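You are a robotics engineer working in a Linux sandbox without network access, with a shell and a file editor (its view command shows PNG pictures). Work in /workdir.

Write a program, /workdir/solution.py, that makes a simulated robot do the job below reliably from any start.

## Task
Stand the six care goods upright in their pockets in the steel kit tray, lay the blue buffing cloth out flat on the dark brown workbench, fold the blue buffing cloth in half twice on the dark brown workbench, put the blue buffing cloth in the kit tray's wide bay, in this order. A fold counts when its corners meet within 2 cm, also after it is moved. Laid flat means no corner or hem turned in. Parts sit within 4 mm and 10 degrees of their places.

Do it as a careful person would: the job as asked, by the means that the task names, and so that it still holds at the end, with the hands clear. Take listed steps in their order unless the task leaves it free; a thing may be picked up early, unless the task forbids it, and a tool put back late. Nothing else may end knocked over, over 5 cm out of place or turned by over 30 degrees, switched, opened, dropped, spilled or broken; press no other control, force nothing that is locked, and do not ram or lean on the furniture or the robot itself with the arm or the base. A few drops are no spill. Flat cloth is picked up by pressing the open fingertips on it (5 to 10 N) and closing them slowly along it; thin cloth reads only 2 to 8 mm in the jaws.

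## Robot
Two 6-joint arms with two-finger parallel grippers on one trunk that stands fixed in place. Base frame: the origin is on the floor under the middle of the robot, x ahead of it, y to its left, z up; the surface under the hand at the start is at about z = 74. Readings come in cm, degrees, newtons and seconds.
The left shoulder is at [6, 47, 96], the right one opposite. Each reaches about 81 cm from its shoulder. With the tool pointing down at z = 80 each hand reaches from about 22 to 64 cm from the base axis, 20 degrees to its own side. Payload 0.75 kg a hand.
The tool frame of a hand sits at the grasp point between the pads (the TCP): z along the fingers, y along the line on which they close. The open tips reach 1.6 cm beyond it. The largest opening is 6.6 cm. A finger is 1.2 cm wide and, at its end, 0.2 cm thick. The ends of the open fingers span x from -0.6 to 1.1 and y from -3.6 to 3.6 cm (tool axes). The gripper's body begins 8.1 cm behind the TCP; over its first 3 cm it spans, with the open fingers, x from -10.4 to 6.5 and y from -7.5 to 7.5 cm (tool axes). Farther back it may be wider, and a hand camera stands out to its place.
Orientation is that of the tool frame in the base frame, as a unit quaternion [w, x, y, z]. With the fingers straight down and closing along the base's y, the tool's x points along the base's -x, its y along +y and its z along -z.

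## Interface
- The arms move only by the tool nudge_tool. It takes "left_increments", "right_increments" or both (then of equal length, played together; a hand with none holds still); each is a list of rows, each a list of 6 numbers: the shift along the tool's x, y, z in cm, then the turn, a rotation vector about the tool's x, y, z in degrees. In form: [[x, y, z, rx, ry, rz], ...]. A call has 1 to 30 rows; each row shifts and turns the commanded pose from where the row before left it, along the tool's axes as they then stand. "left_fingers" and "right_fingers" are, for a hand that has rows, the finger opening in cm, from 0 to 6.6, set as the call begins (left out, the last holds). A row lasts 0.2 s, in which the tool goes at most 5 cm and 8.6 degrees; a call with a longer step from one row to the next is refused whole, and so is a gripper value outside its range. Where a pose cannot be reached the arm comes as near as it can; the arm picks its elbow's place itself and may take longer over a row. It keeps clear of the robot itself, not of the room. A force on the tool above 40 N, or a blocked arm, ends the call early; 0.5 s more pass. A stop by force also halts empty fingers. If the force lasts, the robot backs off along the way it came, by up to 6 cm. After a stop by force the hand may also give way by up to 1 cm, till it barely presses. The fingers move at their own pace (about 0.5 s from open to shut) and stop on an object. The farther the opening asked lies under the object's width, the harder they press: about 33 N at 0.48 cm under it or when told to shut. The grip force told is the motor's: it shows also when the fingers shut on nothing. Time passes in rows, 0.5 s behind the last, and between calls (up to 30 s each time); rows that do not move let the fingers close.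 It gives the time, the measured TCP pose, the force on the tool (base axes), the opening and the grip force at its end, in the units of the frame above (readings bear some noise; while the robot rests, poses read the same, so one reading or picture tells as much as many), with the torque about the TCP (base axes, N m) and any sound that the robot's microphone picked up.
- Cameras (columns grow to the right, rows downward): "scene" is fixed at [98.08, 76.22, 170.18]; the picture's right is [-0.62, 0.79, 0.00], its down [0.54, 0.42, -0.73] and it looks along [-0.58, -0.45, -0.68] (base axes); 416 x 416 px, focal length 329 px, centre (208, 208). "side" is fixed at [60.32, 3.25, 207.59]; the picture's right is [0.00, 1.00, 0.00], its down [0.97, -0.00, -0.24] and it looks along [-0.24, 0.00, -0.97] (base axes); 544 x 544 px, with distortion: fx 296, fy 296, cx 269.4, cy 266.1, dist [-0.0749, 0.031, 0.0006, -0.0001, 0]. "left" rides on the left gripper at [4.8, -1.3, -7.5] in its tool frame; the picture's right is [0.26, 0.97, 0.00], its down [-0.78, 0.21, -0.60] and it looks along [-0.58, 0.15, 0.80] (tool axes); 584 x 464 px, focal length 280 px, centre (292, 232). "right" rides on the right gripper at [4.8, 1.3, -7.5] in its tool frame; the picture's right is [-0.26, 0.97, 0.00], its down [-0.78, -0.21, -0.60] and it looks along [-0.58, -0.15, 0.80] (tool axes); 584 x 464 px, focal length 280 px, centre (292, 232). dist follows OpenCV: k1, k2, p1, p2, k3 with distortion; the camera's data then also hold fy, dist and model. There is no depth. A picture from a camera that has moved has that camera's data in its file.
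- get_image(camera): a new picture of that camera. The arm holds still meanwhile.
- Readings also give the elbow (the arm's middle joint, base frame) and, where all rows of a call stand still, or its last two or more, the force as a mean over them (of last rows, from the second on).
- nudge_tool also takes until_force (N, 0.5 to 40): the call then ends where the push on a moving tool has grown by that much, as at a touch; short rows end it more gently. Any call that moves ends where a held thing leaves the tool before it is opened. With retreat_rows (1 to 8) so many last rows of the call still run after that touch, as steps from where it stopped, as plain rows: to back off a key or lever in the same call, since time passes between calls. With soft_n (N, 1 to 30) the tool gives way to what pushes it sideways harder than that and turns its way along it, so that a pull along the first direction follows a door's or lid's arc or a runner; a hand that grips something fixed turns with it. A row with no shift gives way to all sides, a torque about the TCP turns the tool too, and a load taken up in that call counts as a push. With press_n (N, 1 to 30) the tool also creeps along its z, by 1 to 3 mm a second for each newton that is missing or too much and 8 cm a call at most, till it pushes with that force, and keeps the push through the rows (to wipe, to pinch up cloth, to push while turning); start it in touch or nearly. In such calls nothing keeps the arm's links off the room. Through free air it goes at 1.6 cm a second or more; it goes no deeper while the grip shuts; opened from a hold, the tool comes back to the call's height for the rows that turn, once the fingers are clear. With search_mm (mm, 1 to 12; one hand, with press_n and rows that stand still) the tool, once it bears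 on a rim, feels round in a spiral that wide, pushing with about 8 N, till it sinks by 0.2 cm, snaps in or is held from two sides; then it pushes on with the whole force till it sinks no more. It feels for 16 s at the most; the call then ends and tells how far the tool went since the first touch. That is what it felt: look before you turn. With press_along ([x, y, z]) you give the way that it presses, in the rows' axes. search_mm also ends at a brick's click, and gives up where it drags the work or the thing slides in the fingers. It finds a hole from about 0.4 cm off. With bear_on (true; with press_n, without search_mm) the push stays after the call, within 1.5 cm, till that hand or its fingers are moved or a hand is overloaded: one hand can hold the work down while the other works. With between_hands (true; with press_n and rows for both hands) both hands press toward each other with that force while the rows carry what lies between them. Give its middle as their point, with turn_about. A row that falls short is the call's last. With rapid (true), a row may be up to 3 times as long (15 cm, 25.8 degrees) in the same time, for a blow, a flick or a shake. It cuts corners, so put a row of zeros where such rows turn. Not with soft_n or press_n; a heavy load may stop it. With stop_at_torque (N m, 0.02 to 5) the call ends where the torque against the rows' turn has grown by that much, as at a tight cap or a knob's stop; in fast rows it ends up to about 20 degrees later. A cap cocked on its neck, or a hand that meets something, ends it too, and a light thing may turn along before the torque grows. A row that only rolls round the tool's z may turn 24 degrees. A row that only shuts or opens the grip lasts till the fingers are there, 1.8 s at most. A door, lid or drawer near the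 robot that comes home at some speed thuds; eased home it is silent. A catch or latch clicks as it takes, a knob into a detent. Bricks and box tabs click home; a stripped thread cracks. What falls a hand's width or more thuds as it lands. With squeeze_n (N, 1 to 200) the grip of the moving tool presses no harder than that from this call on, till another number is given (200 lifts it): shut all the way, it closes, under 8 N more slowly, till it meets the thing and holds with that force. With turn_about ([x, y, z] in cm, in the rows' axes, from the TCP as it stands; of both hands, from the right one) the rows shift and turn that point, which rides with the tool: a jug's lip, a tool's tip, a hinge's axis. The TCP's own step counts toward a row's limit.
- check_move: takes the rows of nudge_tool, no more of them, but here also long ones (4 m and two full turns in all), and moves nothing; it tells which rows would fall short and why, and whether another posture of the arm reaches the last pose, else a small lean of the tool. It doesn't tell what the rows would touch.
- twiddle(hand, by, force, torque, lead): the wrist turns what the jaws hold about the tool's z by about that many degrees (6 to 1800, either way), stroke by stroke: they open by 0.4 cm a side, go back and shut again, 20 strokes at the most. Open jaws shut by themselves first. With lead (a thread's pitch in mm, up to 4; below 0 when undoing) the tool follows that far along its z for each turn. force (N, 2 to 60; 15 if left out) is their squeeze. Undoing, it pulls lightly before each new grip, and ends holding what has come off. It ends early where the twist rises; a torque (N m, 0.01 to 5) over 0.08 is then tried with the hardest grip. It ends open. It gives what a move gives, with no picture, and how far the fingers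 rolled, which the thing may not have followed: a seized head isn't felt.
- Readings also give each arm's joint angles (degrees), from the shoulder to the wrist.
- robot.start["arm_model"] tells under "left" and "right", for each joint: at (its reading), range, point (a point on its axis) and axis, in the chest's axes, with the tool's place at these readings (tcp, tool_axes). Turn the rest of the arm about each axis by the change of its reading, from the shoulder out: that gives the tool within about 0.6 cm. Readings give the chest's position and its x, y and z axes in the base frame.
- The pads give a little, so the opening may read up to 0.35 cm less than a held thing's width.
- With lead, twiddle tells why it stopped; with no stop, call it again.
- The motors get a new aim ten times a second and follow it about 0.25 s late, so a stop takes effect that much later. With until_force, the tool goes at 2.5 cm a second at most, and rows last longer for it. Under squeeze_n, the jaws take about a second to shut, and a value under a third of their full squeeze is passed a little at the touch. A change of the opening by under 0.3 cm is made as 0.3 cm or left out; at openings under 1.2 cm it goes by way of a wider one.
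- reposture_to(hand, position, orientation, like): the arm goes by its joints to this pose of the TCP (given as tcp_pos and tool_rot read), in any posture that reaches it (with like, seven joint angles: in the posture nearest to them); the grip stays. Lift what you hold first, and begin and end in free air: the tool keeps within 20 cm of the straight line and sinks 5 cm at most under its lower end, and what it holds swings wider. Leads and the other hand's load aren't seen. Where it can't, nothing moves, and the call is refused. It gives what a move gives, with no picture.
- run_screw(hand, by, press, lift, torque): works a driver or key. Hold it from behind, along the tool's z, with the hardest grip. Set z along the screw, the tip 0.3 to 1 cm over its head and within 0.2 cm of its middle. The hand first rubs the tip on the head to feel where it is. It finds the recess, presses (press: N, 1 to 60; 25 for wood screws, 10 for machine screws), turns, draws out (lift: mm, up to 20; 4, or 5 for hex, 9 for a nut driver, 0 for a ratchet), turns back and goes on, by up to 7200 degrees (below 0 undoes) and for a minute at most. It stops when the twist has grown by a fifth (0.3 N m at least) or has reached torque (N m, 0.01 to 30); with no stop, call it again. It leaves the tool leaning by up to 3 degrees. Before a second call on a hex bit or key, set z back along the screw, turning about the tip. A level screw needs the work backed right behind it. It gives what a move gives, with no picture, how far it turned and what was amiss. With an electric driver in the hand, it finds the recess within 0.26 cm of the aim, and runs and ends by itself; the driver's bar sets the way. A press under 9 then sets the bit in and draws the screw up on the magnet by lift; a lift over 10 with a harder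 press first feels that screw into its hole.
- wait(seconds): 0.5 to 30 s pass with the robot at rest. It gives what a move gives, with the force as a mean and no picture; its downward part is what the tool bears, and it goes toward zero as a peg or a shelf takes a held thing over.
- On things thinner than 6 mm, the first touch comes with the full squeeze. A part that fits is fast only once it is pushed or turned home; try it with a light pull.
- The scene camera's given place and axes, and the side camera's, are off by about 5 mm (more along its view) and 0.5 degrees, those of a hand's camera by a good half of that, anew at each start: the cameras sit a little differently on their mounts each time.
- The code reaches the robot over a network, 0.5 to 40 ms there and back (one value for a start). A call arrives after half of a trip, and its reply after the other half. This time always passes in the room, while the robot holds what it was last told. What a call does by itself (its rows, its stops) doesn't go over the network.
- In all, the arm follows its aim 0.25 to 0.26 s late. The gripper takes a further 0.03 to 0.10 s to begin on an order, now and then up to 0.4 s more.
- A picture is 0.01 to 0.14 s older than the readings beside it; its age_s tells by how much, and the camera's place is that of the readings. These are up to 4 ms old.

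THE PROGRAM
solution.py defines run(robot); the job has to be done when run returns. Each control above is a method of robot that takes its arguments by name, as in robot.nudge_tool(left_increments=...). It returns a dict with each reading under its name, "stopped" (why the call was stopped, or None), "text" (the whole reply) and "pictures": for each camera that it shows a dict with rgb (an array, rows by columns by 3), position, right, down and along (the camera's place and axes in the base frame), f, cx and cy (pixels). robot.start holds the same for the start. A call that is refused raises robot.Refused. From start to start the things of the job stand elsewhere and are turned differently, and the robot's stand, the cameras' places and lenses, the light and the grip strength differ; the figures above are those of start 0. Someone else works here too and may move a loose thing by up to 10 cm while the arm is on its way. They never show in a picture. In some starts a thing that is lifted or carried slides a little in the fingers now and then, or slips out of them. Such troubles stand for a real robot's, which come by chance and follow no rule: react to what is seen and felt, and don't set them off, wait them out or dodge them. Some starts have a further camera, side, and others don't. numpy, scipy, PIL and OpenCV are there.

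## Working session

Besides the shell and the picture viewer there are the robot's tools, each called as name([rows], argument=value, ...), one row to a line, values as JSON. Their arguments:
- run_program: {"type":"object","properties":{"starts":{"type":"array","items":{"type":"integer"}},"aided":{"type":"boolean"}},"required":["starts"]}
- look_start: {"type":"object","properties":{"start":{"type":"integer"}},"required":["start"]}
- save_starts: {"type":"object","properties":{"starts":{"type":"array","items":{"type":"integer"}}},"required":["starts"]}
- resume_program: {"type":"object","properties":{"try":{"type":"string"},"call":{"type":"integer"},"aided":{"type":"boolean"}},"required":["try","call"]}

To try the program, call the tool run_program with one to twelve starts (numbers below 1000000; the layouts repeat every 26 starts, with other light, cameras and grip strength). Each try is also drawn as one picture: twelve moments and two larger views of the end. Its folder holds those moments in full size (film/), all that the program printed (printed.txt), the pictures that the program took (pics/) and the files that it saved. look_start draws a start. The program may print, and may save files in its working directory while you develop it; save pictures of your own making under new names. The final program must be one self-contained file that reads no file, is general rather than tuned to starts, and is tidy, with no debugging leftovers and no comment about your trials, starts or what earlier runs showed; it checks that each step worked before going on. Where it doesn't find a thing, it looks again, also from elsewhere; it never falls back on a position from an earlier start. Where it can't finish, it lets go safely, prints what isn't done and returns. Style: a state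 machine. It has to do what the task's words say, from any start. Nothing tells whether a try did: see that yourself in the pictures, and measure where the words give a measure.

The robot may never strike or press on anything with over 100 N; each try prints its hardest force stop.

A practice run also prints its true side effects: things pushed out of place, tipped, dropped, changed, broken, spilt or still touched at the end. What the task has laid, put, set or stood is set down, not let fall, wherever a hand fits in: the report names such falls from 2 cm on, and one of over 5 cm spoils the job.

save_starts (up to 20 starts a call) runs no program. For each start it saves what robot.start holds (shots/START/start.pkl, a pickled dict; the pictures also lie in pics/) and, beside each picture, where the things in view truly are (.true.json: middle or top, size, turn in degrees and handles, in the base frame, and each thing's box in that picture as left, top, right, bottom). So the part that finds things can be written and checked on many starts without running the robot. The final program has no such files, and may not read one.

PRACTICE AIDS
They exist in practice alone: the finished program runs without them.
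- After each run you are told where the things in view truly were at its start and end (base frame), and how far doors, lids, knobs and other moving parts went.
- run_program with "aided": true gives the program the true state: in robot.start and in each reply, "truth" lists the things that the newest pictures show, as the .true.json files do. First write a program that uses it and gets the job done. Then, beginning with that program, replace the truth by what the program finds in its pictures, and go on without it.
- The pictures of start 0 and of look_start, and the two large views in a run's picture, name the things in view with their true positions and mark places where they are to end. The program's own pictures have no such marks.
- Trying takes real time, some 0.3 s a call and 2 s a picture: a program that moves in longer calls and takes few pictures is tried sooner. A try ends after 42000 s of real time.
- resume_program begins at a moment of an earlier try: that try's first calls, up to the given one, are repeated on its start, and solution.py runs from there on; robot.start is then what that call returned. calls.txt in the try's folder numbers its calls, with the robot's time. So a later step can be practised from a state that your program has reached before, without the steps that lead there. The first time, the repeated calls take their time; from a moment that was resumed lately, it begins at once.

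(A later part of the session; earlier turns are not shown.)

```bash
cd /workdir && cat src/h_hold.py
```

```text
# ---------------------------------------------------------------- holding the cloth

FINGERTIP = vec(0.35, 0, TIP)
JOINT_SOFTNESS = vec(0.16, 0.16, 0.19, 0.5, 0.5, 0.5)
LEANS = np.arange(0.0, 72.0)
SPREAD, SWEEP = 4.0, 1.5


def tips_at(point, R):
    return Pose(point - R @ FINGERTIP, R)


def lean_needed(arm, point, R, axis, reach):
    """The least turn of the tool about `axis` through its tips that brings the wrist within `reach`."""
    back = R @ (arm.model.wrist - FINGERTIP)
    along, angles = axis * (axis @ back), np.radians(LEANS)[:, None]
    wrists = point + along + (back - along) * np.cos(angles) + np.cross(axis, back) * np.sin(angles)
    wrists = arm.base_fault(arm.errors).local(wrists)
    bent = arm.model.posture(wrists)[:, 1] - arm.errors[1] < arm.model.limits[1, 1] - 2.5
    easy = bent & (np.linalg.norm(wrists - arm.shoulder, axis=1) < reach)
    return LEANS[easy.argmax() if easy.any() else -1]


def reaching(arm, point, R):
    """The tool with its tips at the point and axes R, leaning away from its shoulder as far as it has to."""
    axis = np.cross(unit(flat(point - arm.shoulder)), UP)
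    return tips_at(point, turn(lean_needed(arm, point, R, axis, 57.0) * axis) @ R)


@functools.lru_cache(maxsize=None)
def gripper_tree():
    return spatial.cKDTree(gripper_cloud(SPREAD))


def arms_apart(joints):
    """The gap between the arms at the given joint angles."""
    if len(joints) < 2:
        return np.inf
    tools = [arm.tool_at(q) for arm, q in joints.items()]
    limbs = [np.linspace(tool.apply(arm.model.wrist), arm.model.chain(q + arm.errors[:6])[1][2], 7)
             for tool, (arm, q) in zip(tools, joints.items())]
    hands = gripper_tree().query(tools[0].local(tools[1].apply(gripper_cloud(SPREAD))))[0].min()
    forearms = [gripper_tree().query(tool.local(limb))[0].min() - 5.5 for tool, limb in zip(tools, limbs[::-1])]
    return min(hands, *forearms, spatial.distance.cdist(*limbs).min() - 11)


def passage(world, joints, stages, room=0.3, opening=3.0):
    """The arms' joints after they have gone from `joints` through stages of poses, or None if they cannot."""
    joints = dict(joints)
    for stage in stages:
        for arm, pose in zip(joints, stage):
            path = arm.line([pose], 3.0, seed=joints[arm])
            if path is None or any(q[4] < 10 or abs(q[5]) > 172 for q in path):
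                WHY['joints ' + arm.side] += 1
                return None
            if world.gaps(pose.apply(gripper_cloud(opening)))[1:].min() < room:
                WHY['room %s %s' % (arm.side, 'walls foam plate bin rags t t t t t t t'.split()[world.gaps(pose.apply(gripper_cloud(opening)))[1:].argmin()])] += 1
                return None
            joints[arm] = path[-1]
        if arms_apart(joints) < 1.5:
            WHY['apart'] += 1
            return None
    return joints


class Pinch:
    """How a hand sets its open fingertips on the cloth round a point, with its camera facing `yaw`.

    It leans about the line of its fingertips as far as reach and room ask; `joints` is None where no lean will do."""

    def __init__(self, world, arm, point, yaw, eye_distance=18.0):
        self.world, self.arm, self.point, self.yaw, self.eye_distance = world, arm, on_bench(point), yaw, eye_distance
        self.level, ahead = pointing_down(yaw), direction(yaw)
        axis = np.cross(ahead * np.sign(ahead @ (self.point - arm.shoulder)), UP)
        least, self.joints = lean_needed(arm, self.point, self.level, axis, 57.5), None
        for self.lean in [lean for lean in (least, least + 10, least + 20, least + 30) if lean <= 48] + [-12, -24] * int(least == 0):
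            R = turn(self.lean * axis) @ self.level
            edge = vec(0.5 * np.clip(-R[2, 0] / 0.15, -1, 1), 0, 0)
            self.tool = Pose(self.point + 0.2 * UP - R @ (FINGERTIP + edge), R)
            self.gap = min(world.gaps(self.tool.apply(gripper_cloud(SPREAD)))[1:].min(), self.tool.apply(GRIPPER[-8:])[:, 2].min() - BENCH - 0.8)
            self.joints = arm.joints_for(self.tool, np.zeros(6)) if self.gap > 0.8 else None
            if self.joints is not None:
                break

    def shifted(self, shift):
        return Pinch(self.world, self.arm, self.point + shift, self.yaw, self.eye_distance)

    def nudged(self, shift):
        """The shifted pinch if the hand reaches it, else this one."""
        pinch = self.shifted(shift)
        return self if pinch.joints is None else pinch

    def sideways(self, way):
        """The direction in which the fingers close, as far as it goes that way."""
        closing = self.level[:, 1]
        return closing * np.clip(1.5 * closing @ unit(way), -1, 1)

    def pressing(self, force):
        """Joints at which the fingertips bear down with about that force."""
        return self.joints - 0.46 * force * JOINT_SOFTNESS * self.arm.model.jacobian(self.joints)[1][2]

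    def lookout_joints(self):
        """Joints above the pinch at which the camera looks at its place, or None."""
        tool = Pose(self.point - self.tool.R @ self.arm.mount.apply(self.eye_distance * unit((0, -0.4, 1))), self.tool.R)
        for height in (8, 11, 14):
            tool = tool.shifted(over(BENCH + height, tool.apply(FINGERTIP)[2]) * UP)
            if self.world.gaps(tool.apply(gripper_cloud(OPEN))).min() > 1.0:
                return self.arm.joints_for(tool, self.joints)
        return None

    def cost(self):
        """How awkward the pinch is; infinite where the hand does not reach or fit, with some reach to spare."""
        if self.joints is None or abs(self.joints[5]) > 165 or self.joints[4] < 12 or self.lookout_joints is None \
                or self.shifted(1.8 * unit(flat(self.point - self.arm.shoulder))).joints is None:
            return np.inf
        return (self.lean / 25) ** 2 + 0.6 * over(2.5, self.gap) + over(abs(self.joints[5]), 90) / 60


class Carry:
    """One or two hands that carry the cloth together, to stations: their middle's x, y and z, their turn and their span.

    A single hand leads the cloth away from a point `behind` it."""

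    def __init__(self, pinches, behind=None):
        self.pinches, self.arms = pinches, [pinch.arm for pinch in pinches]
        self.behind = behind
        self.middle = np.mean([pinch.point for pinch in pinches], axis=0)
        self.line = pinches[0].point - (pinches[-1].point if behind is None else behind)
        self.station = vec(*self.middle[:2], BENCH + 2.2, 0, norm(pinches[0].point - pinches[-1].point))

    def tips(self, station):
        return [station[:3] + about_z(station[3]) @ unit(pinch.point - self.middle) * station[4] / 2 for pinch in self.pinches]

    def stages(self, stations, step=4.0):
        """The tools' poses on the way through the stations."""
        fine = [self.station]
        for end in stations:
            change = np.abs(end - fine[-1])
            fine += list(np.linspace(fine[-1], end, int(max(norm(change[:3]), change[3] / 3, change[4] / 2) / step) + 2)[1:])
        return [[reaching(pinch.arm, tip, about_z(station[3]) @ pinch.level) for pinch, tip in zip(self.pinches, self.tips(station))]
                for station in fine[1:]]

    def passable(self, world, stations):
        return passage(world, {pinch.arm: pinch.joints for pinch in self.pinches}, self.stages(stations, 6.0)) is not None


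@dataclasses.dataclass
class FaceGrip:
    """How a hand takes all the layers of a folded cloth near an open corner, `inset` from its `side` and `depth` inside its hem.

    A stroke raises the end into an arch. The hand then lies over, slides its lower finger in under the arch and shuts."""

    world: World
    arm: Arm
    stroker: Arm
    corner: np.ndarray
    inward: np.ndarray
    side: np.ndarray
    inset: float
    depth: float
    gathered: float
    facing: float
    askew: float

    ROLL, GAPE = 60.0, 6.0

    def __post_init__(self):
        self.hem = self.corner - self.inset * self.side
        self.way = about_z(self.askew * np.cross(self.side, self.inward)[2]) @ self.inward
        self.level, self.axis = pointing_down(heading(self.way) + self.facing), np.cross(self.way, UP)

    def stroke(self):
        deep = (1.4 + OPEN / 2 * abs(self.way @ self.side)) / (self.way @ self.inward)
        return Pinch(self.world, self.stroker, self.hem + deep * self.way, heading(self.way) + 180 * (self.stroker is not self.arm), 20.0)

    def shifted(self, shift):
        return dataclasses.replace(self, corner=self.corner + shift)

    def pose(self, point, roll, spin=0.0):
        """The tool with its tips at a point, lying over by `roll` and turned about the vertical by `spin`."""
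        return reaching(self.arm, point, about_z(spin) @ turn(roll * self.axis) @ self.level)

    def lower_tip(self, depth, height):
        """The open tool lying over with its lower fingertip so far inside the hem and above the bench."""
        R = turn(self.ROLL * self.axis) @ self.level
        return Pose(self.hem + depth * self.way + height * UP - R @ (FINGERTIP - vec(0, np.sign(R[2, 1]) * self.GAPE / 2, 0)), R)

    def tip_of(self, tool):
        """How far inside the hem and above the bench the open tool's lower fingertip is."""
        tip = tool.apply(FINGERTIP - vec(0, np.sign(tool.R[2, 1]) * self.GAPE / 2, 0)) - self.hem
        return vec(tip @ self.way, tip[2])

    def lying_over(self):
        return [self.pose(self.hem - 3 * self.way + 5 * UP, 0.5 * self.ROLL), self.lower_tip(-2.2, 1.5), self.lower_tip(-1.6, 0.5)]

    def shut(self):
        return tips_at(self.hem + self.depth * self.way + 1.1 * UP, turn(48 * self.axis) @ self.level)

    def joints_when_in(self):
        """The joints with the finger under the arch, or None if the hand does not reach or fit on the way there."""
        if not np.isfinite(self.stroke.cost):
            WHY['stroke ' + self.arm.side] += 1
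            return None
        poses = [*self.lying_over(), self.lower_tip(-1.1, -0.1), self.lower_tip(self.depth, 0.5)]
        joints = self.arm.joints_for(poses[0], np.zeros(6))
        return None if joints is None else passage(self.world, {self.arm: joints}, [[pose] for pose in poses], 1.0)


class Hands:
    """What the hands do with the cloth."""

    def __init__(self, body, calibration):
        self.body, self.calibration = body, calibration
        self.taken_at = {}

    def look_for(self, sheet, arm, joints, point, radius):
        """Look from these joints. Returns the view and how far from its charted place it shows the cloth round a point."""
        self.body.rise(arm, 82)
        self.body.travel(arm, joints, 86, OPEN)
        view = self.body.look(arm)
        shift = sheet.offset(view, point, radius)
        if shift is None:
            raise Trouble("the cloth does not lie as it was seen")
        return view, shift

    def glance(self, sheet, arm, point):
        """How far from its charted place a hand sees the cloth round a point, from the nearest viewpoint."""
        joints = next(arm.viewpoints(point, (20, 24, 28, 33), 81), None)
        if joints is None:
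            raise Trouble("the %s hand cannot see the cloth" % arm.side)
        self.body.park(self.body.other(arm))
        return self.look_for(sheet, arm, joints, point, 6.0)[1]

    def sight(self, sheet, pinch, point, radius, on_line=False):
        """The same from above a pinch, across it by the white line there if the pinch is to be on one."""
        view, shift = self.look_for(sheet, pinch.arm, pinch.lookout_joints, point, radius)
        return shift + white_line(view, pinch.point + shift, unit(pinch.point - point)) if on_line else shift

    def press(self, pinch, opening, force):
        body, arm = self.body, pinch.arm
        if pinch.joints is None:
            raise Trouble("the %s hand does not reach the cloth" % arm.side)
        body.move(arm, [pinch.tool.shifted(4 * UP), pinch.tool.shifted(1.2 * UP)], 2.5, opening)
        body.settle([arm], 0.22)
        self.slide([pinch], None, force)
        P('  pressed', arm.side, 'lean', pinch.lean, (arm.tool.p - pinch.tool.p).round(1), 'F', arm.force[2])
        self.calibration.touch(arm, arm.tool.p[2] - pinch.tool.p[2] - 0.1)

    def slide(self, pinches, opening, force):
        """Set the fingers' opening while the hands go on to pinches close by, bearing down."""
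        paths = {pinch.arm: np.linspace(pinch.arm.goal, pinch.pressing(force), 5)[1:] for pinch in pinches}
        self.body.follow(paths, opening, free=False, squeeze_n=60)

    def pinch(self, pinch, inward):
        """Press the open fingertips on the cloth, draw the outer one to the inner one and lift a little. Returns the pinch then.

        The closing fingers push the soft arm aside. It lifts from where it then is, since springing back would pleat the cloth."""
        body, arm = self.body, pinch.arm
        for force in (7, 9):
            self.press(pinch, SPREAD, force)
            shut = pinch.nudged(pinch.sideways(inward) * SPREAD / 2)
            self.taken_at[arm] = shut.tool
            with contextlib.suppress(Slip):
                self.slide([shut], 0.0, force)
            P('  aside', flat(arm.tool.p - shut.tool.p)[:2], (arm.tool.p - shut.tool.p)[2].round(2))
            shut = shut.nudged(flat(arm.tool.p - shut.tool.p))
            with contextlib.suppress(Slip):
                body.follow({arm: [shut.pressing(4)] + (arm.line([shut.tool.shifted(2 * UP)], 1.0, seed=shut.joints) or [])}, 0.0, free=False)
            P('  pinched', arm.side, arm.opening, flat(arm.tool.p - shut.tool.p)[:2])
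            if self.holding(arm):
                return shut
        raise Trouble("the %s hand does not get hold of the cloth" % arm.side)

    def arch(self, grip):
        """Gather the end into an arch that is high enough to stand by itself."""
        body, arm = self.body, grip.stroker
        self.press(grip.stroke, OPEN, 5.5)
        with contextlib.suppress(Slip):
            body.follow({arm: [arm.goal] * 2}, grip.gathered, free=False, squeeze_n=200)
        with contextlib.suppress(Slip):
            body.move(arm, [grip.stroke.tool.shifted(1.3 * UP)], 1.0, grip.gathered + 0.5, free=False)
        body.move(arm, [grip.stroke.tool.shifted(3.5 * UP)], 1.5, OPEN, free=False)

    def smooth(self, pinch):
        """Press the fingertips astride an arch and part them, so that it lies flat again."""
        self.set_down_on(pinch, 2.5)
        self.body.follow({pinch.arm: [pinch.arm.goal] * 3}, OPEN, free=False)
        self.body.move(pinch.arm, [pinch.tool.shifted(4 * UP)], 1.5, free=False)

    def slide_under(self, grip):
        """Feel for the bench with the lower finger, and slide it along the bench in under the arch."""
        body, arm = self.body, grip.arm
        body.settle([arm], 0.2)
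        CLOTH('arch', grip)
        body.move(arm, [grip.lower_tip(-1.4, -0.8)], 0.4, free=False)
        floor = grip.tip_of(arm.tool)[1]
        P('  touch', grip.tip_of(arm.tool), arm.force)
        body.move(arm, [grip.lower_tip(-1.2, floor - 0.25), grip.lower_tip(grip.depth - 1.1, floor - 0.25)], 0.5, free=False)
        P('  slid', grip.tip_of(arm.tool), arm.force)
        lag = np.clip(grip.depth - 1.1 - grip.tip_of(arm.tool)[0], 0, 1.2)
        body.move(arm, [grip.lower_tip(grip.depth - 1.1 + lag, floor - 0.1), grip.lower_tip(grip.depth + lag / 2, floor + 0.6)], 0.5, free=False)
        P('  in', grip.tip_of(arm.tool))

    def get_under(self, sheet, grip):
        """Bring the lower finger under a folded cloth's end, each hand after a look of its own. Returns the grip as it then is."""
        body, arm, stroker = self.body, grip.arm, grip.stroker
        own = None if stroker is arm else self.glance(sheet, arm, grip.corner)
        body.park(body.other(stroker))
        stroked = grip.shifted(self.sight(sheet, grip.stroke, grip.corner, 6.0))
        self.arch(stroked)
        grip = stroked if own is None else grip.shifted(own)
        if own is not None:
            body.park(stroker)
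            body.travel(arm, arm.joints_for(grip.lying_over()[0].shifted(5 * UP), np.zeros(6)), 86)
        body.move(arm, grip.lying_over(), 2.5, grip.GAPE)
        self.slide_under(grip)
        return grip

    def set_down_on(self, pinch, opening):
        """Come over a pinch and bear lightly on the cloth there with the open fingertips."""
        self.body.rise(pinch.arm, 82)
        above = (pinch.arm.joints_for(pinch.tool.shifted(height * UP), pinch.joints) for height in (7, 5, 4))
        self.body.travel(pinch.arm, next((q for q in above if q is not None), None), 81, opening)
        self.press(pinch, opening, 4.5)

    def shut_on(self, grip, thickness):
        """Shut the fingers. If they hold less than that thickness, a layer is left out: they withdraw, and the arch is smoothed."""
        body, arm = self.body, grip.arm
        body.follow({arm: arm.line([grip.shut()], 1.0, 3)}, 0.0, free=False)
        self.taken_at[arm] = grip.shut()
        CLOTH('shut %.2f' % arm.opening, grip)
        if not self.holding(arm, thickness):
            body.follow({arm: arm.line([grip.lower_tip(grip.depth - 0.5, 0.6)], 1.0, 3)}, grip.GAPE, free=False)
            body.move(arm, [grip.lower_tip(-2.2, 1.2), grip.lying_over()[0]], 1.0, free=False)
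            self.taken_at.clear()
            body.park(body.other(grip.stroker))
            self.smooth(grip.stroke)
            raise Trouble("the fingers do not hold all the layers")

    def lay_down(self, arm, laying, leaving):
        """Take the cloth through the poses, open the fingers and withdraw."""
        self.body.move(arm, laying, 2.0, free=False)
        if not self.holding(arm):
            raise Trouble("the cloth has left the fingers")
        self.body.follow({arm: arm.line([laying[-1].shifted(0.45 * UP)], 1.0, 2)}, 2.2, free=False)
        self.taken_at.clear()
        self.body.move(arm, leaving, 1.5, free=False)

    def holding(self, arm, least=0.12):
        return arm in self.taken_at and least < arm.opening < 2.0

    def carry(self, carry, stations, step=2.5):
        self.body.move_both(dict(zip(carry.arms, zip(*carry.stages(stations)))), step, free=False)
        carry.station = stations[-1]
        if not all(self.holding(arm) for arm in carry.arms):
            raise Trouble("the cloth has left the fingers")

    def stretch(self, carry, step, most):
        """Part the hands until the cloth between them holds them back; returns their span then."""
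        while True:
            span = norm(np.subtract(*[arm.tool.apply(FINGERTIP) for arm in carry.arms]))
            P('  span %.1f lag %.2f' % (span, carry.station[4] - span))
            if carry.station[4] - span > 0.75 or carry.station[4] + step > most:
                return span
            self.carry(carry, [carry.station + vec(0, 0, 0, 0, step)])

    def iron(self, strokes):
        """Land the fingertips and part them under pressure, so that the pinched pleats lie flat again."""
        fitting = [all(pinch.joints is not None for pinch in stroke) for stroke in strokes]
        P('  iron', fitting)
        self.body.move_both({landed.arm: [reaching(landed.arm, landed.point + 1.2 * UP, landed.level) if not fits
                                          else landed.tool.shifted(0.4 * UP)] for (landed, _), fits in zip(strokes, fitting)}, 1.5, free=False)
        for pinches, opening in zip(zip(*itertools.compress(strokes, fitting)), (None, SPREAD + 0.4)):
            self.slide(pinches, opening, 4)

    def let_go(self, carry, opening):
        """Open the fingers and draw them up and away."""
        self.body.set_fingers(carry.arms, opening)
        self.taken_at.clear()
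        paths = {}
        for arm, tip in zip(carry.arms, carry.tips(carry.station)):
            tool, away = arm.tool_at(arm.goal), unit(flat(arm.shoulder - tip))
            paths[arm] = [tool.shifted(3 * UP + away), tool.shifted(10 * UP + 5 * away)]
        self.body.move_both(paths, 1.5, free=False)

    def put_back(self):
        """Lower what the hands hold to where they took it, let go, and rise."""
        body = self.body
        tools = {arm: tool for arm, tool in self.taken_at.items() if self.holding(arm, 0.02)}
        if tools:
            above = lambda arm: tools[arm].shifted(max(arm.tool.p[2] - tools[arm].p[2], 2) * UP)
            far = [arm for arm in tools if norm(flat(arm.tool.p - tools[arm].p)) > 8]
            if far and len(tools) == 1:
                body.rise(far[0], BENCH + 29)
            for stage in (above, lambda arm: tools[arm].shifted(0.8 * UP)):
                goals = {arm: arm.joints_for(stage(arm), np.zeros(6)) for arm in tools}
                if all(q is not None for q in goals.values()):
                    count = max(len(arm.sweep(q)) for arm, q in goals.items())
                    body.follow({arm: np.linspace(arm.goal, q, 2 * count + 1)[1:] for arm, q in goals.items()}, free=False)
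        body.set_fingers(body.arms, SPREAD, squeeze_n=200)
        self.taken_at.clear()
        for arm in body.arms:
            body.rise(arm)
```

```bash
cd /workdir && cat src/i_lay.py && cat src/g_sheet.py
```

```text
# ---------------------------------------------------------------- where and how to lay the cloth

def slant(arm, points, ahead=None):
    """Roughly the sine of the lean with which a hand reaches points on the bench, leaning outward or along `ahead`."""
    reach = points[..., :2] - arm.shoulder[:2]
    distance = np.linalg.norm(reach, axis=-1)
    along = distance if ahead is None else np.abs((reach * ahead[..., :2]).sum(-1))
    spare = 55.0 ** 2 - distance ** 2 + along ** 2
    return np.maximum(along - np.sqrt(np.abs(spare)) * np.sign(spare), 0) / 21.6


class Berths:
    """The places and headings at which a shape might be laid on the bench, each with its cost.

    In a berth's frame y runs along the shape, to the left, and the hands lay it along x, moving the `way` given by a sign."""

    def __init__(self, world, depth, length, hang, yaw=0.0):
        grid = np.meshgrid(np.arange(28, 62, 1.5), np.arange(-40, 36, 1.5), yaw + np.arange(-36, 37, 6.0), (1, -1), (7.5, 4.0))
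        self.x, self.y, self.yaw, self.way, self.drag = (values.ravel() for values in grid)
        self.world, self.depth, self.hang = world, depth, hang
        self.ahead = np.column_stack([np.cos(np.radians(self.yaw)), np.sin(np.radians(self.yaw))])
        self.left = self.ahead[:, ::-1] * (-1, 1)
        self.end = self.way * (depth / 2 - 1.6)
        self.start = self.end - self.way * (hang + self.drag)
        self.cost = ((self.yaw - yaw) / 40) ** 2 + (7.5 - self.drag) / 3
        across = np.linspace(-length / 2, length / 2, 9)
        room = np.min([on_chart(world.room, self.at(x, y)) for x in np.linspace(-depth / 2, depth / 2, 5) for y in across], 0)
        self.cost += 0.4 * over(3.5, room) ** 2 + 1e3 * (room < 0.8)
        self.keep_clear([self.start - 2 * self.way], across, 2.0)
        for place in world.cramped:
            self.cost += 2 * np.exp(-(np.hypot(self.x - place[0], self.y - place[1]) / 4) ** 2)

    def at(self, x, y):
        return np.column_stack([self.x, self.y]) + self.ahead * np.reshape(x, (-1, 1)) + self.left * np.reshape(y, (-1, 1))

    def keep_clear(self, xs, ys, margin):
        """Charge for points that come near to what stands on the bench."""
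        gap = np.min([on_chart(self.world.to_any, self.at(x, y)) for x in xs for y in ys], 0)
        self.cost += 0.5 * over(margin + 1.5, gap) ** 2 + 1e3 * (gap < margin - 1.5)

    def mind_bin(self, x, y):
        """Charge for a hand at a point whose body may come near to the bin."""
        self.cost += 0.25 * over(12.5, on_chart(self.world.to_bin, self.at(x, y))) ** 2

    def reach(self, arm, x, y, weight, ahead=None):
        """The cost of a hand's coming to a point."""
        points = self.at(x, y)
        sine = slant(arm, points, ahead)
        near = over(25.5, points[:, 0]) + over(26, np.linalg.norm(points - arm.shoulder[:2], axis=1))
        return weight * sine ** 2 + 100 * over(sine, 0.72) + near * min(weight, 4) / 4

    def carried_by(self, arms, span, weight):
        for arm in arms:
            y = arm.sign * span / 2
            self.cost += self.reach(arm, self.start, y, 1.0) + self.reach(arm, self.end, y, weight)
            self.mind_bin(self.end, y)

    def best(self, cost=0.0, count=14):
        """The cheapest berths that differ from each other."""
        cost = self.cost + cost
        for _ in range(count):
            i = cost.argmin()
            if cost[i] > 200:
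                return
            frame = Pose(vec(self.x[i], self.y[i], BENCH), about_z(self.yaw[i]))
            yield Lay(frame, self.way[i], self.start[i], self.end[i], self.hang, cost[i])
            near = np.hypot(self.x - self.x[i], self.y - self.y[i]) + np.abs(self.yaw - self.yaw[i]) / 4 < 2.9
            cost = np.where(near & (self.way == self.way[i]), np.inf, cost)


class Lay(collections.namedtuple("Lay", "frame way start end hang cost")):
    """The hanging cloth is lowered along a slope, so that its lower edge lands first and trails."""

    SHARES = (0.1, 0.25, 0.5, 0.75, 0.9, 1.0)

    def station(self, carry, x, height, span):
        spin = wrap(heading(self.frame.R[:, 1] if len(carry.arms) > 1 else self.way * self.frame.R[:, 0]) - heading(carry.line))
        return vec(*self.frame.apply((x, 0, height)), spin, span)

    def lifting(self, carry, span):
        start = self.station(carry, self.start, self.hang + 3.5, span)
        between = carry.station + (start - carry.station) * vec(0.25, 0.25, 0.7, 0.25, 0.0)
        return [carry.station + vec(0, 0, 4, 0, 0), between, start]

    def lowering(self, carry, span):
        return [self.station(carry, self.start + share * (self.end - self.start), 1.2 + (self.hang - 1.2) * (1 - share ** 1.3), span)
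                for share in self.SHARES]

    def ironing(self, carry, span):
        """For each hand, the pinch with which it lands, sweeping its corner out, and the one at which its parted fingers end."""
        strokes, ahead = [], self.way * self.frame.R[:, 0]
        station = self.lowering(carry, span)[-2]
        for held, tip in zip(carry.pinches, carry.tips(station)):
            outward, onward = (unit(tip - station[:3]), 2.3 * ahead) if len(carry.arms) > 1 else (ahead, 0)
            landed = Pinch(held.world, held.arm, tip - SWEEP * outward + onward, held.yaw + station[3])
            strokes.append((landed, landed.shifted(SWEEP * outward + landed.sideways(outward) * SPREAD / 2 + 2.2 * ahead)))
        return strokes


def pinches_near(world, sheet, arm, place, hem):
    """The best few pinches near a place on the outline that have both fingertips on the cloth, with their costs.

    Fingers that close along the `hem` leave the least of it to turn over."""
    centres = place + box_points(*[np.arange(-8, 8, 0.25)] * 2, (0,))
    distances, found = np.linalg.norm(centres - place, axis=1), {90: [], -90: []}
    for askew in np.arange(-90, 90, 22.5):
        closing = about_z(askew) @ hem
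        inside = np.min([on_chart(sheet.depth, centres + side * closing) for side in (-SPREAD / 2 - 0.7, 0, SPREAD / 2 + 0.7)], 0)
        far = distances + 100 * (inside < 1.1)
        for facing in found:
            pinch = Pinch(world, arm, centres[far.argmin()], heading(closing) + facing)
            found[facing].append((pinch.cost + far.min() / 2 + abs(askew) / 60, pinch))
    cost = lambda entry: entry[0]
    return sorted([entry for own in found.values() for entry in sorted(own, key=cost)[:2] if cost(entry) < 50], key=cost)


def pinch_pairs(options, count=8):
    """The best pairs of pinches, from two lists with costs, at which the arms keep clear of each other."""
    pairs = sorted(itertools.product(*options), key=lambda pair: pair[0][0] + pair[1][0])
    apart = lambda a, b: min(arms_apart({a.arm: first, b.arm: second}) for first, second in
                             ((a.joints, b.joints), (a.lookout_joints, b.joints), (a.joints, b.lookout_joints)))
    return itertools.islice(((a, b) for (_, a), (_, b) in pairs if apart(a, b) > 2.5), count)


def folding_pinches(world, arm, middle, frame):
    """The pinches, with their costs, that a hand can make at the middle of the flat cloth's short hem."""
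    pinches = [Pinch(world, arm, middle - 2 * arm.sign * frame.R[:, 1], heading(frame.R[:, 0]) + facing, 25.0) for facing in (-90, 90)]
    return [(pinch.cost, pinch) for pinch in pinches if np.isfinite(pinch.cost)]


def long_hems(sheet, shunned):
    """Pairs of the outline's tips that may end a long hem that lies on top, with how doubtful each is, the likeliest first."""
    found = []
    for a, b in itertools.combinations(sheet.tips(), 2):
        flaws = [tip.flaw + min(min(angle_between(leg, unit(other.place - tip.place)) for leg in tip.legs) / 30, 1)
                 for tip, other in ((a, b), (b, a))]
        shortfall = LENGTH - norm(a.place - b.place)
        doubt = 0.6 * sum(flaws) + min(flaws) + max((shortfall / 4.5) ** 2, -shortfall) + 6 * (1 - sheet.alignment(a.place, b.place))
        repeated = shunned is not None and norm((a.place + b.place) / 2 - shunned) < 8
        found.append((doubt + 3 * repeated, a.place, b.place))
    return sorted(found, key=lambda entry: entry[0])


def far_ends(sheet):
    """The two points of the outline that are the farthest apart."""
    distances = spatial.distance.cdist(sheet.outline, sheet.outline)
    return [sheet.outline[i] for i in np.unravel_index(distances.argmax(), distances.shape)]


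Spreading = collections.namedtuple("Spreading", "ends carry lay least most")


def plan_spreading(world, arms, sheet, ends, is_hem):
    """How to take the cloth at two ends, stretch it and lay it down again, or None.

    Held by a diagonal, its other two corners then show. Held by a long hem it lies flat, if it keeps the same face up."""
    left, right = arms
    berths = Berths(world, WIDTH, LENGTH, 26.0) if is_hem else Berths(world, 23.5, 47.0, 22.0)
    berths.carried_by(arms, 31.5 if is_hem else 39.0, 3.0)
    if is_hem:
        berths.cost += sum(berths.reach(arm, 0, arm.sign * 17.4, 6.0, berths.left) for arm in arms)
        berths.mind_bin(0, -17.4)
    else:
        berths.cost += np.min([berths.reach(arm, -berths.way * 9.5, arm.sign * 5, 4.0) for arm in arms], 0)
    foldable = lambda lay: not is_hem or all(folding_pinches(world, arm, lay.frame.apply((0, arm.sign * y, 0)), lay.frame)
                                             for arm in arms for y in (LENGTH / 2 - 1, LENGTH / 2 + 1))
    for ends in sorted((ends, ends[::-1]), key=lambda pair: sum(norm(end - arm.shoulder) ** 2 for end, arm in zip(pair, arms))):
        hem = unit(ends[0] - ends[1])
        leading = np.sign((ends[0] - sheet.outline.mean(0)) @ np.cross(hem, UP))
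        for pinches in pinch_pairs([pinches_near(world, sheet, arm, end, hem) for arm, end in zip(arms, ends)]):
            carry = Carry(pinches)
            least, most = (carry.station[4] - 5.0, LENGTH - 5.5) if is_hem else (max(carry.station[4] - 5.0, 24.0), 43.0)
            lays = berths.best(1e3 * (berths.way != leading), 40) if is_hem else berths.best(7.0 * (berths.way < 0), 16)
            for lay in itertools.islice(filter(foldable, lays), 12):
                if all(pinch.joints is not None for stroke in lay.ironing(carry, most - 3) for pinch in stroke if is_hem) \
                        and all(carry.passable(world, lay.lifting(carry, least) + lay.lowering(carry, span)) for span in (least, most)):
                    return Spreading(ends, carry, lay, least, most)
    return None


def plan_pulling(world, arms, sheet, places):
    """How one hand can take the cloth near one of the places and draw it out long across the bench, or None."""
    berths = Berths(world, 40.0, 22.0, 35.0, 90.0)
    berths.cost += sum(berths.reach(arm, 19 * arm.sign, 0, 4.0) for arm in arms)
    berths.mind_bin(-19, 0)
    for place in places:
        near = sheet.outline[np.linalg.norm(sheet.outline - place, axis=1) < 10]
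        inward = unit(near.mean(0) - place + 0.02 * (sheet.outline.mean(0) - place))
        spin = wrap(berths.yaw + 90 * (1 + berths.way) - heading(inward))
        for arm in sorted(arms, key=lambda arm: norm(place - arm.shoulder)):
            cost = berths.reach(arm, berths.start, 0, 1.0) + berths.reach(arm, berths.end, 0, 6.0, berths.left)
            for _, pinch in pinches_near(world, sheet, arm, place, inward)[:3]:
                carry = Carry([pinch], pinch.point + 20 * inward)
                for lay in berths.best(cost + np.abs(spin) / 120, 8):
                    if carry.passable(world, high_lifting(carry, lay) + lay.lowering(carry, 0)):
                        return Spreading([place], carry, lay, 0, 0)
    return None


def high_lifting(carry, lay):
    """Stations that lift the cloth straight up before they take it anywhere."""
    start = lay.station(carry, lay.start, lay.hang + 3, 0)
    return [carry.station + vec(0, 0, lay.hang + 6, 0, 0), start + vec(0, 0, 5, 0, 0), start]


def face_grips(world, arms, corner, inward, side, sizes, askews):
    """The face grips at a corner that the first of the arms has reach and room for, each with its joints when it is in."""
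    arm = arms[0]
    for askew, stroker, facing in itertools.product(askews, arms, (90 * arm.sign, -90 * arm.sign)):
        grip = FaceGrip(world, arm, stroker, corner, inward, side, *sizes, facing, askew)
        joints = grip.joints_when_in()
        if joints is not None:
            yield grip, joints


def folding_over(grip, corner):
    """The poses that roll a strip's gripped end over and draw it onto the corner at the other end, and those that leave it.

    The hand stays so low that the cloth to either side of it stands up instead of flopping over."""
    along = unit(corner - grip.corner)
    side = unit(grip.side - along * (grip.side @ along))
    half = norm(corner - grip.corner) / 2
    crease, run = corner - grip.inset * side - half * along, half - grip.depth + V.get("over", 0.2)
    stations = ((-0.9, 3.6, 38), (-0.76, 5.2, 5), (-0.46, 5.5, -25), (0, 5.0, -22), (0.44, 4.7, -22), (0.82, 3.7, -22), (0.97, 2.6, -27), (1, 1.2, -40))
    beyond = crease + (run + 3.3) * along
    return ([grip.pose(crease + share * run * along + height * UP, roll) for share, height, roll in stations],
            [grip.pose(beyond + 2.8 * UP, -28), grip.pose(beyond + 10 * UP, -10)])


def plan_second_fold(world, arm, corners, side):
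    """The grip with which the right hand folds a strip from one open corner onto the other, or None."""
    for grip, joints in face_grips(world, [arm], corners[0], unit(corners[1] - corners[0]), side, (7.6, V.get("depth2", 1.7), V.get("span2", 3.3)), (0, 10, -10)):
        if passage(world, joints, [[pose] for pose in itertools.chain([grip.shut()], *folding_over(grip, corners[1]))]):
            return grip
    return None


def plan_first_fold(world, arms, sheet):
    """How to take the flat cloth by the middles of its short hems and lay it down as a strip, or None."""
    left, right = arms
    frame = sheet.rectangle()[0]
    middles = [(sheet.corner(1, arm.sign)[0] + sheet.corner(-1, arm.sign)[0]) / 2 for arm in arms]
    options = [folding_pinches(world, arm, middle, frame) for arm, middle in zip(arms, middles)]
    berths = Berths(world, WIDTH / 2, LENGTH, 14.5)
    berths.carried_by(arms, LENGTH - 4, 6.0)
    end, hem = LENGTH / 2, -berths.way * WIDTH / 4
    wrist = lambda arm, x, y: np.linalg.norm(berths.at(x, y) - arm.shoulder[:2], axis=1)
    berths.cost += 0.15 * over(wrist(right, 0, end + 8.5), 55.5) ** 2 + 0.15 * over(wrist(right, 0, -end - 17), 53) ** 2
    berths.cost += 0.05 * over(wrist(left, hem * 0.3, end + 13), 52) ** 2 + berths.reach(left, hem * 0.3, end - 1.4, 3.0, berths.left)
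    berths.cost += 1.5 * (berths.way < 0) + 3 * (berths.drag < 7)
    for sign, offset in ((1, 0.3 * hem), (-1, 0 * hem)):
        berths.keep_clear([offset + x for x in (-6.5, 2, 10.4)], (sign * (end + 10), sign * (end + 15.5)), 1.5)
    for plan_on, pinches in itertools.product((plan_stowing_cloth, plan_dragging), pinch_pairs(options, 2)):
        carry = Carry(pinches)
        for lay in berths.best(count=20):
            side = -lay.way * lay.frame.R[:, 0]
            corners = [lay.frame.apply((0, y, 0)) + side * WIDTH / 4 for y in (-end, end)]
            span = carry.station[4]
            if carry.passable(world, lay.lifting(carry, span) + lay.lowering(carry, span)) \
                    and plan_second_fold(world, right, corners, side) \
                    and plan_on(world, arms, corners[1], -lay.frame.R[:, 1], side):
                return middles, carry, lay
    return None


Stowing = collections.namedtuple("Stowing", "carrying laying leaving smoothing")


def stowing(grip, way, roll):
    """The poses that carry the folded cloth to the tray's bay, lay it in and leave it, and the pinch that smooths its arch.

    The far end lands first and trails. At the last the hand swerves, so that the loose corners trail too and cannot tuck under."""
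    tray = grip.world.tray
    spin = wrap(heading(way * tray.R[:, 1]) - heading(grip.inward))
    inward, side = about_z(spin) @ grip.inward, about_z(spin) @ grip.side
    hem = tray.apply((BAY, 0, FLOOR)) - 8.7 * inward + (7.3 - grip.inset) * side
    at = lambda behind, aside, height, lean=roll: grip.pose(hem + (grip.depth + behind) * inward + aside * side + height * UP, lean, spin)
    stations = ((21, -3.6, 21), (19, -3.0, 18.7), (15, -1.6, 15.5), (11, -0.2, 12), (6.5, 1.4, 8.3), (3, 2.1, 5), (1.2, 1.5, 3.2), (0.3, 0.6, 2), (0, 0, 1.3))
    high = grip.hem + 30 * UP + 8 * grip.way
    across = flat(at(*stations[0]).apply(FINGERTIP) - high)
    carrying = [grip.pose(grip.hem + 6 * UP + 4 * grip.way, 45), grip.pose(grip.hem + 15 * UP + 7 * grip.way, 35)]
    carrying += [grip.pose(high + share * across, 35, share * spin) for share in np.linspace(0, 1, 7)]
    return Stowing(carrying, [at(*station) for station in stations], [at(-1.5, 0, 3), at(-2.6, 0, 5.5, 0.8 * roll), at(-2.6, 0, 12, 0.3 * roll)],
                   Pinch(grip.world, grip.arm, hem + 1.2 * inward, heading(inward)))


def plan_stowing_cloth(world, arms, corner, inward, side, inset=5.5):
    """The left hand's grip on the folded cloth and how it takes it to the bay, or None."""
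    for grip, joints in face_grips(world, arms, corner, inward, side, (inset, V.get('depth4', 2.1), 2.6), (0, 12)):
        for roll, way in itertools.product((35, 27, 19), sorted((1, -1), key=lambda way: -way * world.tray.R[:, 1] @ inward)):
            plan = stowing(grip, way, roll)
            if passage(world, joints, [[pose] for pose in [grip.shut()] + plan.carrying + plan.laying + plan.leaving], 0.1, 1.4):
                P('  way', way, 'roll', roll, 'smooth', plan.smoothing.joints is not None, plan.smoothing.lean)
                return grip, plan
    return None


def plan_dragging(world, arms, corner, inward, side):
    """How a hand, bearing on the folded cloth's middle, slides it to where it can be taken: the pinches on the way, or None."""
    arm_of = lambda along, across: along * QUARTER[1] / 2 * inward + across * QUARTER[0] / 2 * side
    middle, (left, right) = corner + arm_of(1, -1), arms
    berths = Berths(world, *QUARTER, 0.0)
    turns = wrap(berths.yaw - 90 - heading(inward))
    wrist = np.linalg.norm(berths.at(0, QUARTER[1] / 2 + 14) - left.shoulder[:2], axis=1)
    berths.keep_clear((-9, 0, 9), QUARTER[1] / 2 + vec(10, 15.5), 2.0)
    cost = 0.1 * over(wrist, 50) ** 2 + 0.1 * over(30, wrist) ** 2 + berths.reach(right, 0, -3, 6.0) + 1e3 * (berths.way < 0)
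    for lay in berths.best(cost + np.hypot(berths.x - middle[0], berths.y - middle[1]) / 10 + np.abs(turns) / 60, 20):
        shift, spin = lay.frame.p - middle, wrap(heading(-lay.frame.R[:, 1]) - heading(inward))
        shares = np.linspace(0, 1, int(max(norm(shift), abs(spin) / 6)) + 3)
        swept = [middle + share * shift + about_z(share * spin) @ arm_of(*signs) for share in shares for signs in itertools.product((-1, 0, 1), repeat=2)]
        room = on_chart(world.room, np.array(swept))
        if room.min() >= min(room[:9].min(), 1.0) - 0.4 \
                and plan_stowing_cloth(world, arms, lay.frame.p + about_z(spin) @ (corner - middle), about_z(spin) @ inward, about_z(spin) @ side):
            for arm, yaw in itertools.product((right, left), heading(inward) + vec(0, 180, 90, -90)):
                pinches = [Pinch(world, arm, middle + share * shift, yaw + share * spin) for share in shares]
                if all(pinch.joints is not None for pinch in pinches) and np.isfinite(pinches[0].cost) \
                        and np.abs(np.diff([pinch.joints for pinch in pinches], axis=0)).max() < 8:
                    return pinches
    return None


# ---------------------------------------------------------------- seeing the cloth

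LENGTH, WIDTH = 38.8, 29.3
QUARTER = vec(15.5, 20.5)
CLOTH_POINTS = BENCH_CHART.points(BENCH + 0.2)


def over(values, limit):
    return np.maximum(values - limit, 0)


def angle_between(a, b):
    return np.degrees(np.arccos(np.clip(a @ b, -1, 1)))


def flat(point):
    return vec(point[0], point[1], 0.0)


def on_bench(point):
    return vec(point[0], point[1], BENCH)


def disk(radius):
    size = 2 * int(round(radius / BENCH_CHART.cell)) + 1
    return cv2.getStructuringElement(cv2.MORPH_ELLIPSE, (size, size))


def sharpness(view, points, steepest=0.68):
    """How well a view shows points on the bench: 0 where it does not, or only at a slant."""
    distance = np.linalg.norm(points - view.pose.p, axis=-1)
    steep = (view.pose.p[2] - points[..., 2]) / distance
    return np.where(view.shows(view.project(points)) & (steep > steepest), steep ** 3 / distance, 0)


def cloth_chart(view):
    """How much each cell of the bench's chart looks like the cloth, blue or white amid blue, in a view."""
    tint = view.tint - view.bench_tint.astype(np.float32)
    blueness = tint[..., 1] - tint[..., 0]
    blue_or_white = np.clip(np.minimum((blueness + 0.3 * tint[..., 2] - 0.42) / 0.3, (blueness - 0.12) / 0.1) + 0.5, 0, 1)
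    pixels = view.project(CLOTH_POINTS)
    blue = cv2.morphologyEx((sample(view.likeness("blue"), pixels) > 0.5).astype(np.uint8), cv2.MORPH_OPEN, disk(0.2))
    return sample(blue_or_white, pixels) * cv2.dilate(blue, disk(1.4))


def weave_chart(view):
    """For each cell, a complex number whose angle is four times the heading of the cloth's white lines there."""
    blueness = cv2.GaussianBlur(sample(view.tint[..., 1] - view.tint[..., 0], view.project(CLOTH_POINTS)), (0, 0), 1.2)
    slope = np.gradient(blueness, axis=1) + 1j * np.gradient(blueness, axis=0)
    return ndimage.uniform_filter(slope ** 4 / (np.abs(slope) ** 2 + 1e-9), 7)


def white_line(view, point, along):
    """The shift from a point to the white line that runs by it in the given direction; none if no line shows."""
    across, steps = np.cross(UP, along), np.arange(-2.3, 2.31, 0.1)
    points = point + 0.2 * UP + steps[:, None, None] * across + np.arange(-1, 2.5, 0.2)[:, None] * along
    redness = np.median(sample(view.tint[..., 0] - view.tint[..., 1], view.project(points)), axis=1)
    peak = over(redness - np.median(redness), 0.5 * (redness.max() - np.median(redness))) * (np.abs(steps - steps[redness.argmax()]) < 0.7)
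    P('  line %.2f at %.2f' % (redness.max() - np.median(redness), peak @ steps / (peak.sum() + 1e-9)))
    return across * (peak @ steps / peak.sum() if peak.max() > 0.08 else 0.0)


Tip = collections.namedtuple("Tip", "place legs flaw")


class Sheet:
    """The cloth as views of the bench show it, each place taken from the view that shows it best."""

    def __init__(self, world):
        self.bench = world.surface()
        self.likeness, self.sharpness = np.zeros((2, *BENCH_CHART.shape), np.float32)
        self.mask, self.weave = np.zeros(BENCH_CHART.shape, np.uint8), np.zeros(BENCH_CHART.shape, complex)
        self.area, self.outline, self.depth = 0.0, None, None

    def add(self, view):
        likeness, shown = cloth_chart(view), sharpness(view, CLOTH_POINTS)
        better = shown > self.sharpness
        self.likeness[better], self.sharpness[better] = likeness[better], shown[better]
        self.weave[better] = weave_chart(view)[better]
        mask = cv2.morphologyEx((cv2.GaussianBlur(self.likeness, (0, 0), 0.7) > 0.5).astype(np.uint8), cv2.MORPH_OPEN, disk(0.4))
        pieces, count = ndimage.label(mask)
        sizes = ndimage.sum(self.bench, pieces, range(1, count + 1)) * BENCH_CHART.cell ** 2
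        if count and sizes.max() > 8:
            self.mask = ndimage.binary_fill_holes(pieces == 1 + sizes.argmax()).astype(np.uint8)
            contour = cv2.findContours(self.mask, cv2.RETR_EXTERNAL, cv2.CHAIN_APPROX_NONE)[0][0][:, 0]
            self.outline = np.column_stack([BENCH_CHART.places(contour), np.full(len(contour), BENCH)])
            self.area = self.mask.sum() * BENCH_CHART.cell ** 2
            self.depth = distance_chart(self.mask == 0) - distance_chart(self.mask == 1)

    def unseen(self):
        """Points to which the cloth may go on beyond what the views show."""
        return CLOTH_POINTS[(cv2.dilate(self.mask, disk(1.0)) > 0) & (self.sharpness == 0)]

    def rectangle(self):
        """The least rectangle round the cloth: a frame with y along its long side, toward the left, and its size."""
        (x, y), size, angle = cv2.minAreaRect(self.outline[:, :2].astype(np.float32))
        return Pose(vec(x, y, BENCH), about_z(wrap(angle + 90 * (size[0] > size[1]), 180))), np.sort(size)

    def corner(self, far, left):
        """Where the cloth's edges meet at a corner of its rectangle, given by signs, and how far it stays from there."""
        frame, size = self.rectangle()
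        points = frame.local(self.outline)[:, :2] * (far, left)
        gaps = np.linalg.norm(points - size / 2, axis=1)
        corner = np.percentile(points[gaps < gaps.min() + 4.5], 85, axis=0)
        return frame.apply(np.append(corner * (far, left), 0)), np.linalg.norm(points - corner, axis=1).min()

    def strays(self, size):
        """How far at the most the outline strays from a rectangle of that size: by its corners' places, and by cuts and dents."""
        signs = np.array([(1, 1), (1, -1), (-1, -1), (-1, 1)])
        corners, cuts = zip(*[self.corner(*sign) for sign in signs])
        seen, ideal = (points @ (1, 1j) for points in (np.array(corners)[:, :2], signs * (size + 0.6) / 2))
        fitted = seen.mean() + ideal * np.exp(1j * np.angle(np.vdot(ideal, seen - seen.mean())))
        dents = -on_chart(self.depth, np.linspace(corners, np.roll(corners, 1, axis=0), 60))
        return np.abs(seen - fitted).max(), max(*cuts, dents.max())

    def tips(self):
        """The outline's convex corners, each with the directions of its two legs and how unlike a true corner it is."""
        ring = np.vstack([self.outline, self.outline[:1]])
        run = np.append(0, np.cumsum(np.linalg.norm(np.diff(ring, axis=0), axis=1)))
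        steps = np.arange(0, run[-1], 0.2)
        at = lambda shift: np.column_stack([np.interp(steps + shift, run, ring[:, i], period=run[-1]) for i in range(3)])
        bulge = on_chart(self.depth, (at(-2.5) + at(2.5)) / 2) > 0
        bulge = bulge * np.linalg.norm((at(-2.5) + at(2.5)) / 2 - at(0), axis=1)
        found = np.flatnonzero((bulge == ndimage.maximum_filter1d(bulge, 21, mode="wrap")) & (bulge > 0.6))
        legs = [[unit(at(5 * side)[i] - at(side)[i]) for side in (-1, 1)] for i in found]
        return [Tip(at(0)[i], pair, min(abs(angle_between(*pair) - 90) / 30, 1) + min(over(1.35, bulge[i]) / 0.5, 1))
                for i, pair in zip(found, legs)]

    def alignment(self, start, end, parts=4):
        """How well the white lines on the cloth's side of a line follow it, from -1 to 1: they do along a hem that lies on top."""
        inward = unit(np.cross(end - start, UP))
        inward *= np.sign(inward @ (self.outline.mean(0) - start))
        points = np.linspace(start, end, 160)[:, None] + np.arange(0, 6, 0.25)[:, None] * inward
        weave = (on_chart(self.weave, points) * (on_chart(self.depth, points) > 1.2)).reshape(parts, -1)
        return np.mean((weave.sum(1) * np.exp(-4j * np.radians(heading(end - start)))).real / (np.abs(weave).sum(1) + 1e-3))

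    def true_corners(self):
        """The places of the outline's tips, those first that are square and lie along the white lines."""
        doubt = lambda tip: tip.flaw - sum(self.alignment(tip.place, tip.place + 9 * leg, 1) for leg in tip.legs)
        return [tip.place for tip in sorted(self.tips(), key=doubt)]

    def offset(self, view, point, radius):
        """How far from where it was charted a closer view shows the cloth round a point, or None if it differs."""
        likeness, shown = cloth_chart(view), sharpness(view, CLOTH_POINTS, 0.4)
        column, row = np.round(BENCH_CHART.cells(point)).astype(int)
        half, reach = int(radius / BENCH_CHART.cell), 20
        around = lambda chart, size: cv2.getRectSubPix(np.float32(chart), (2 * size + 1,) * 2, (float(column), float(row)))
        weight = around(shown > 0, half) * disk(half * BENCH_CHART.cell)
        misfit = cv2.matchTemplate(around(self.likeness, half + reach), around(likeness, half), cv2.TM_SQDIFF, mask=weight)
        shifts = np.stack(np.meshgrid(*[np.arange(-reach, reach + 1)] * 2), -1) * BENCH_CHART.cell
        misfit = misfit * BENCH_CHART.cell ** 2 + 0.3 * np.linalg.norm(shifts, axis=2)
        share = np.exp((misfit.min() - misfit) / 0.3)
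        shift = (shifts * share[..., None]).sum((0, 1)) / share.sum()
        cloth = (around(likeness, half) * weight).sum() * BENCH_CHART.cell ** 2
        P('  offset', -shift, 'misfit %.1f cloth %.0f' % (misfit.min(), cloth))
        return flat(-shift) if misfit.min() < 2 + radius and norm(shift) < 3.6 and cloth > 6 else None
```

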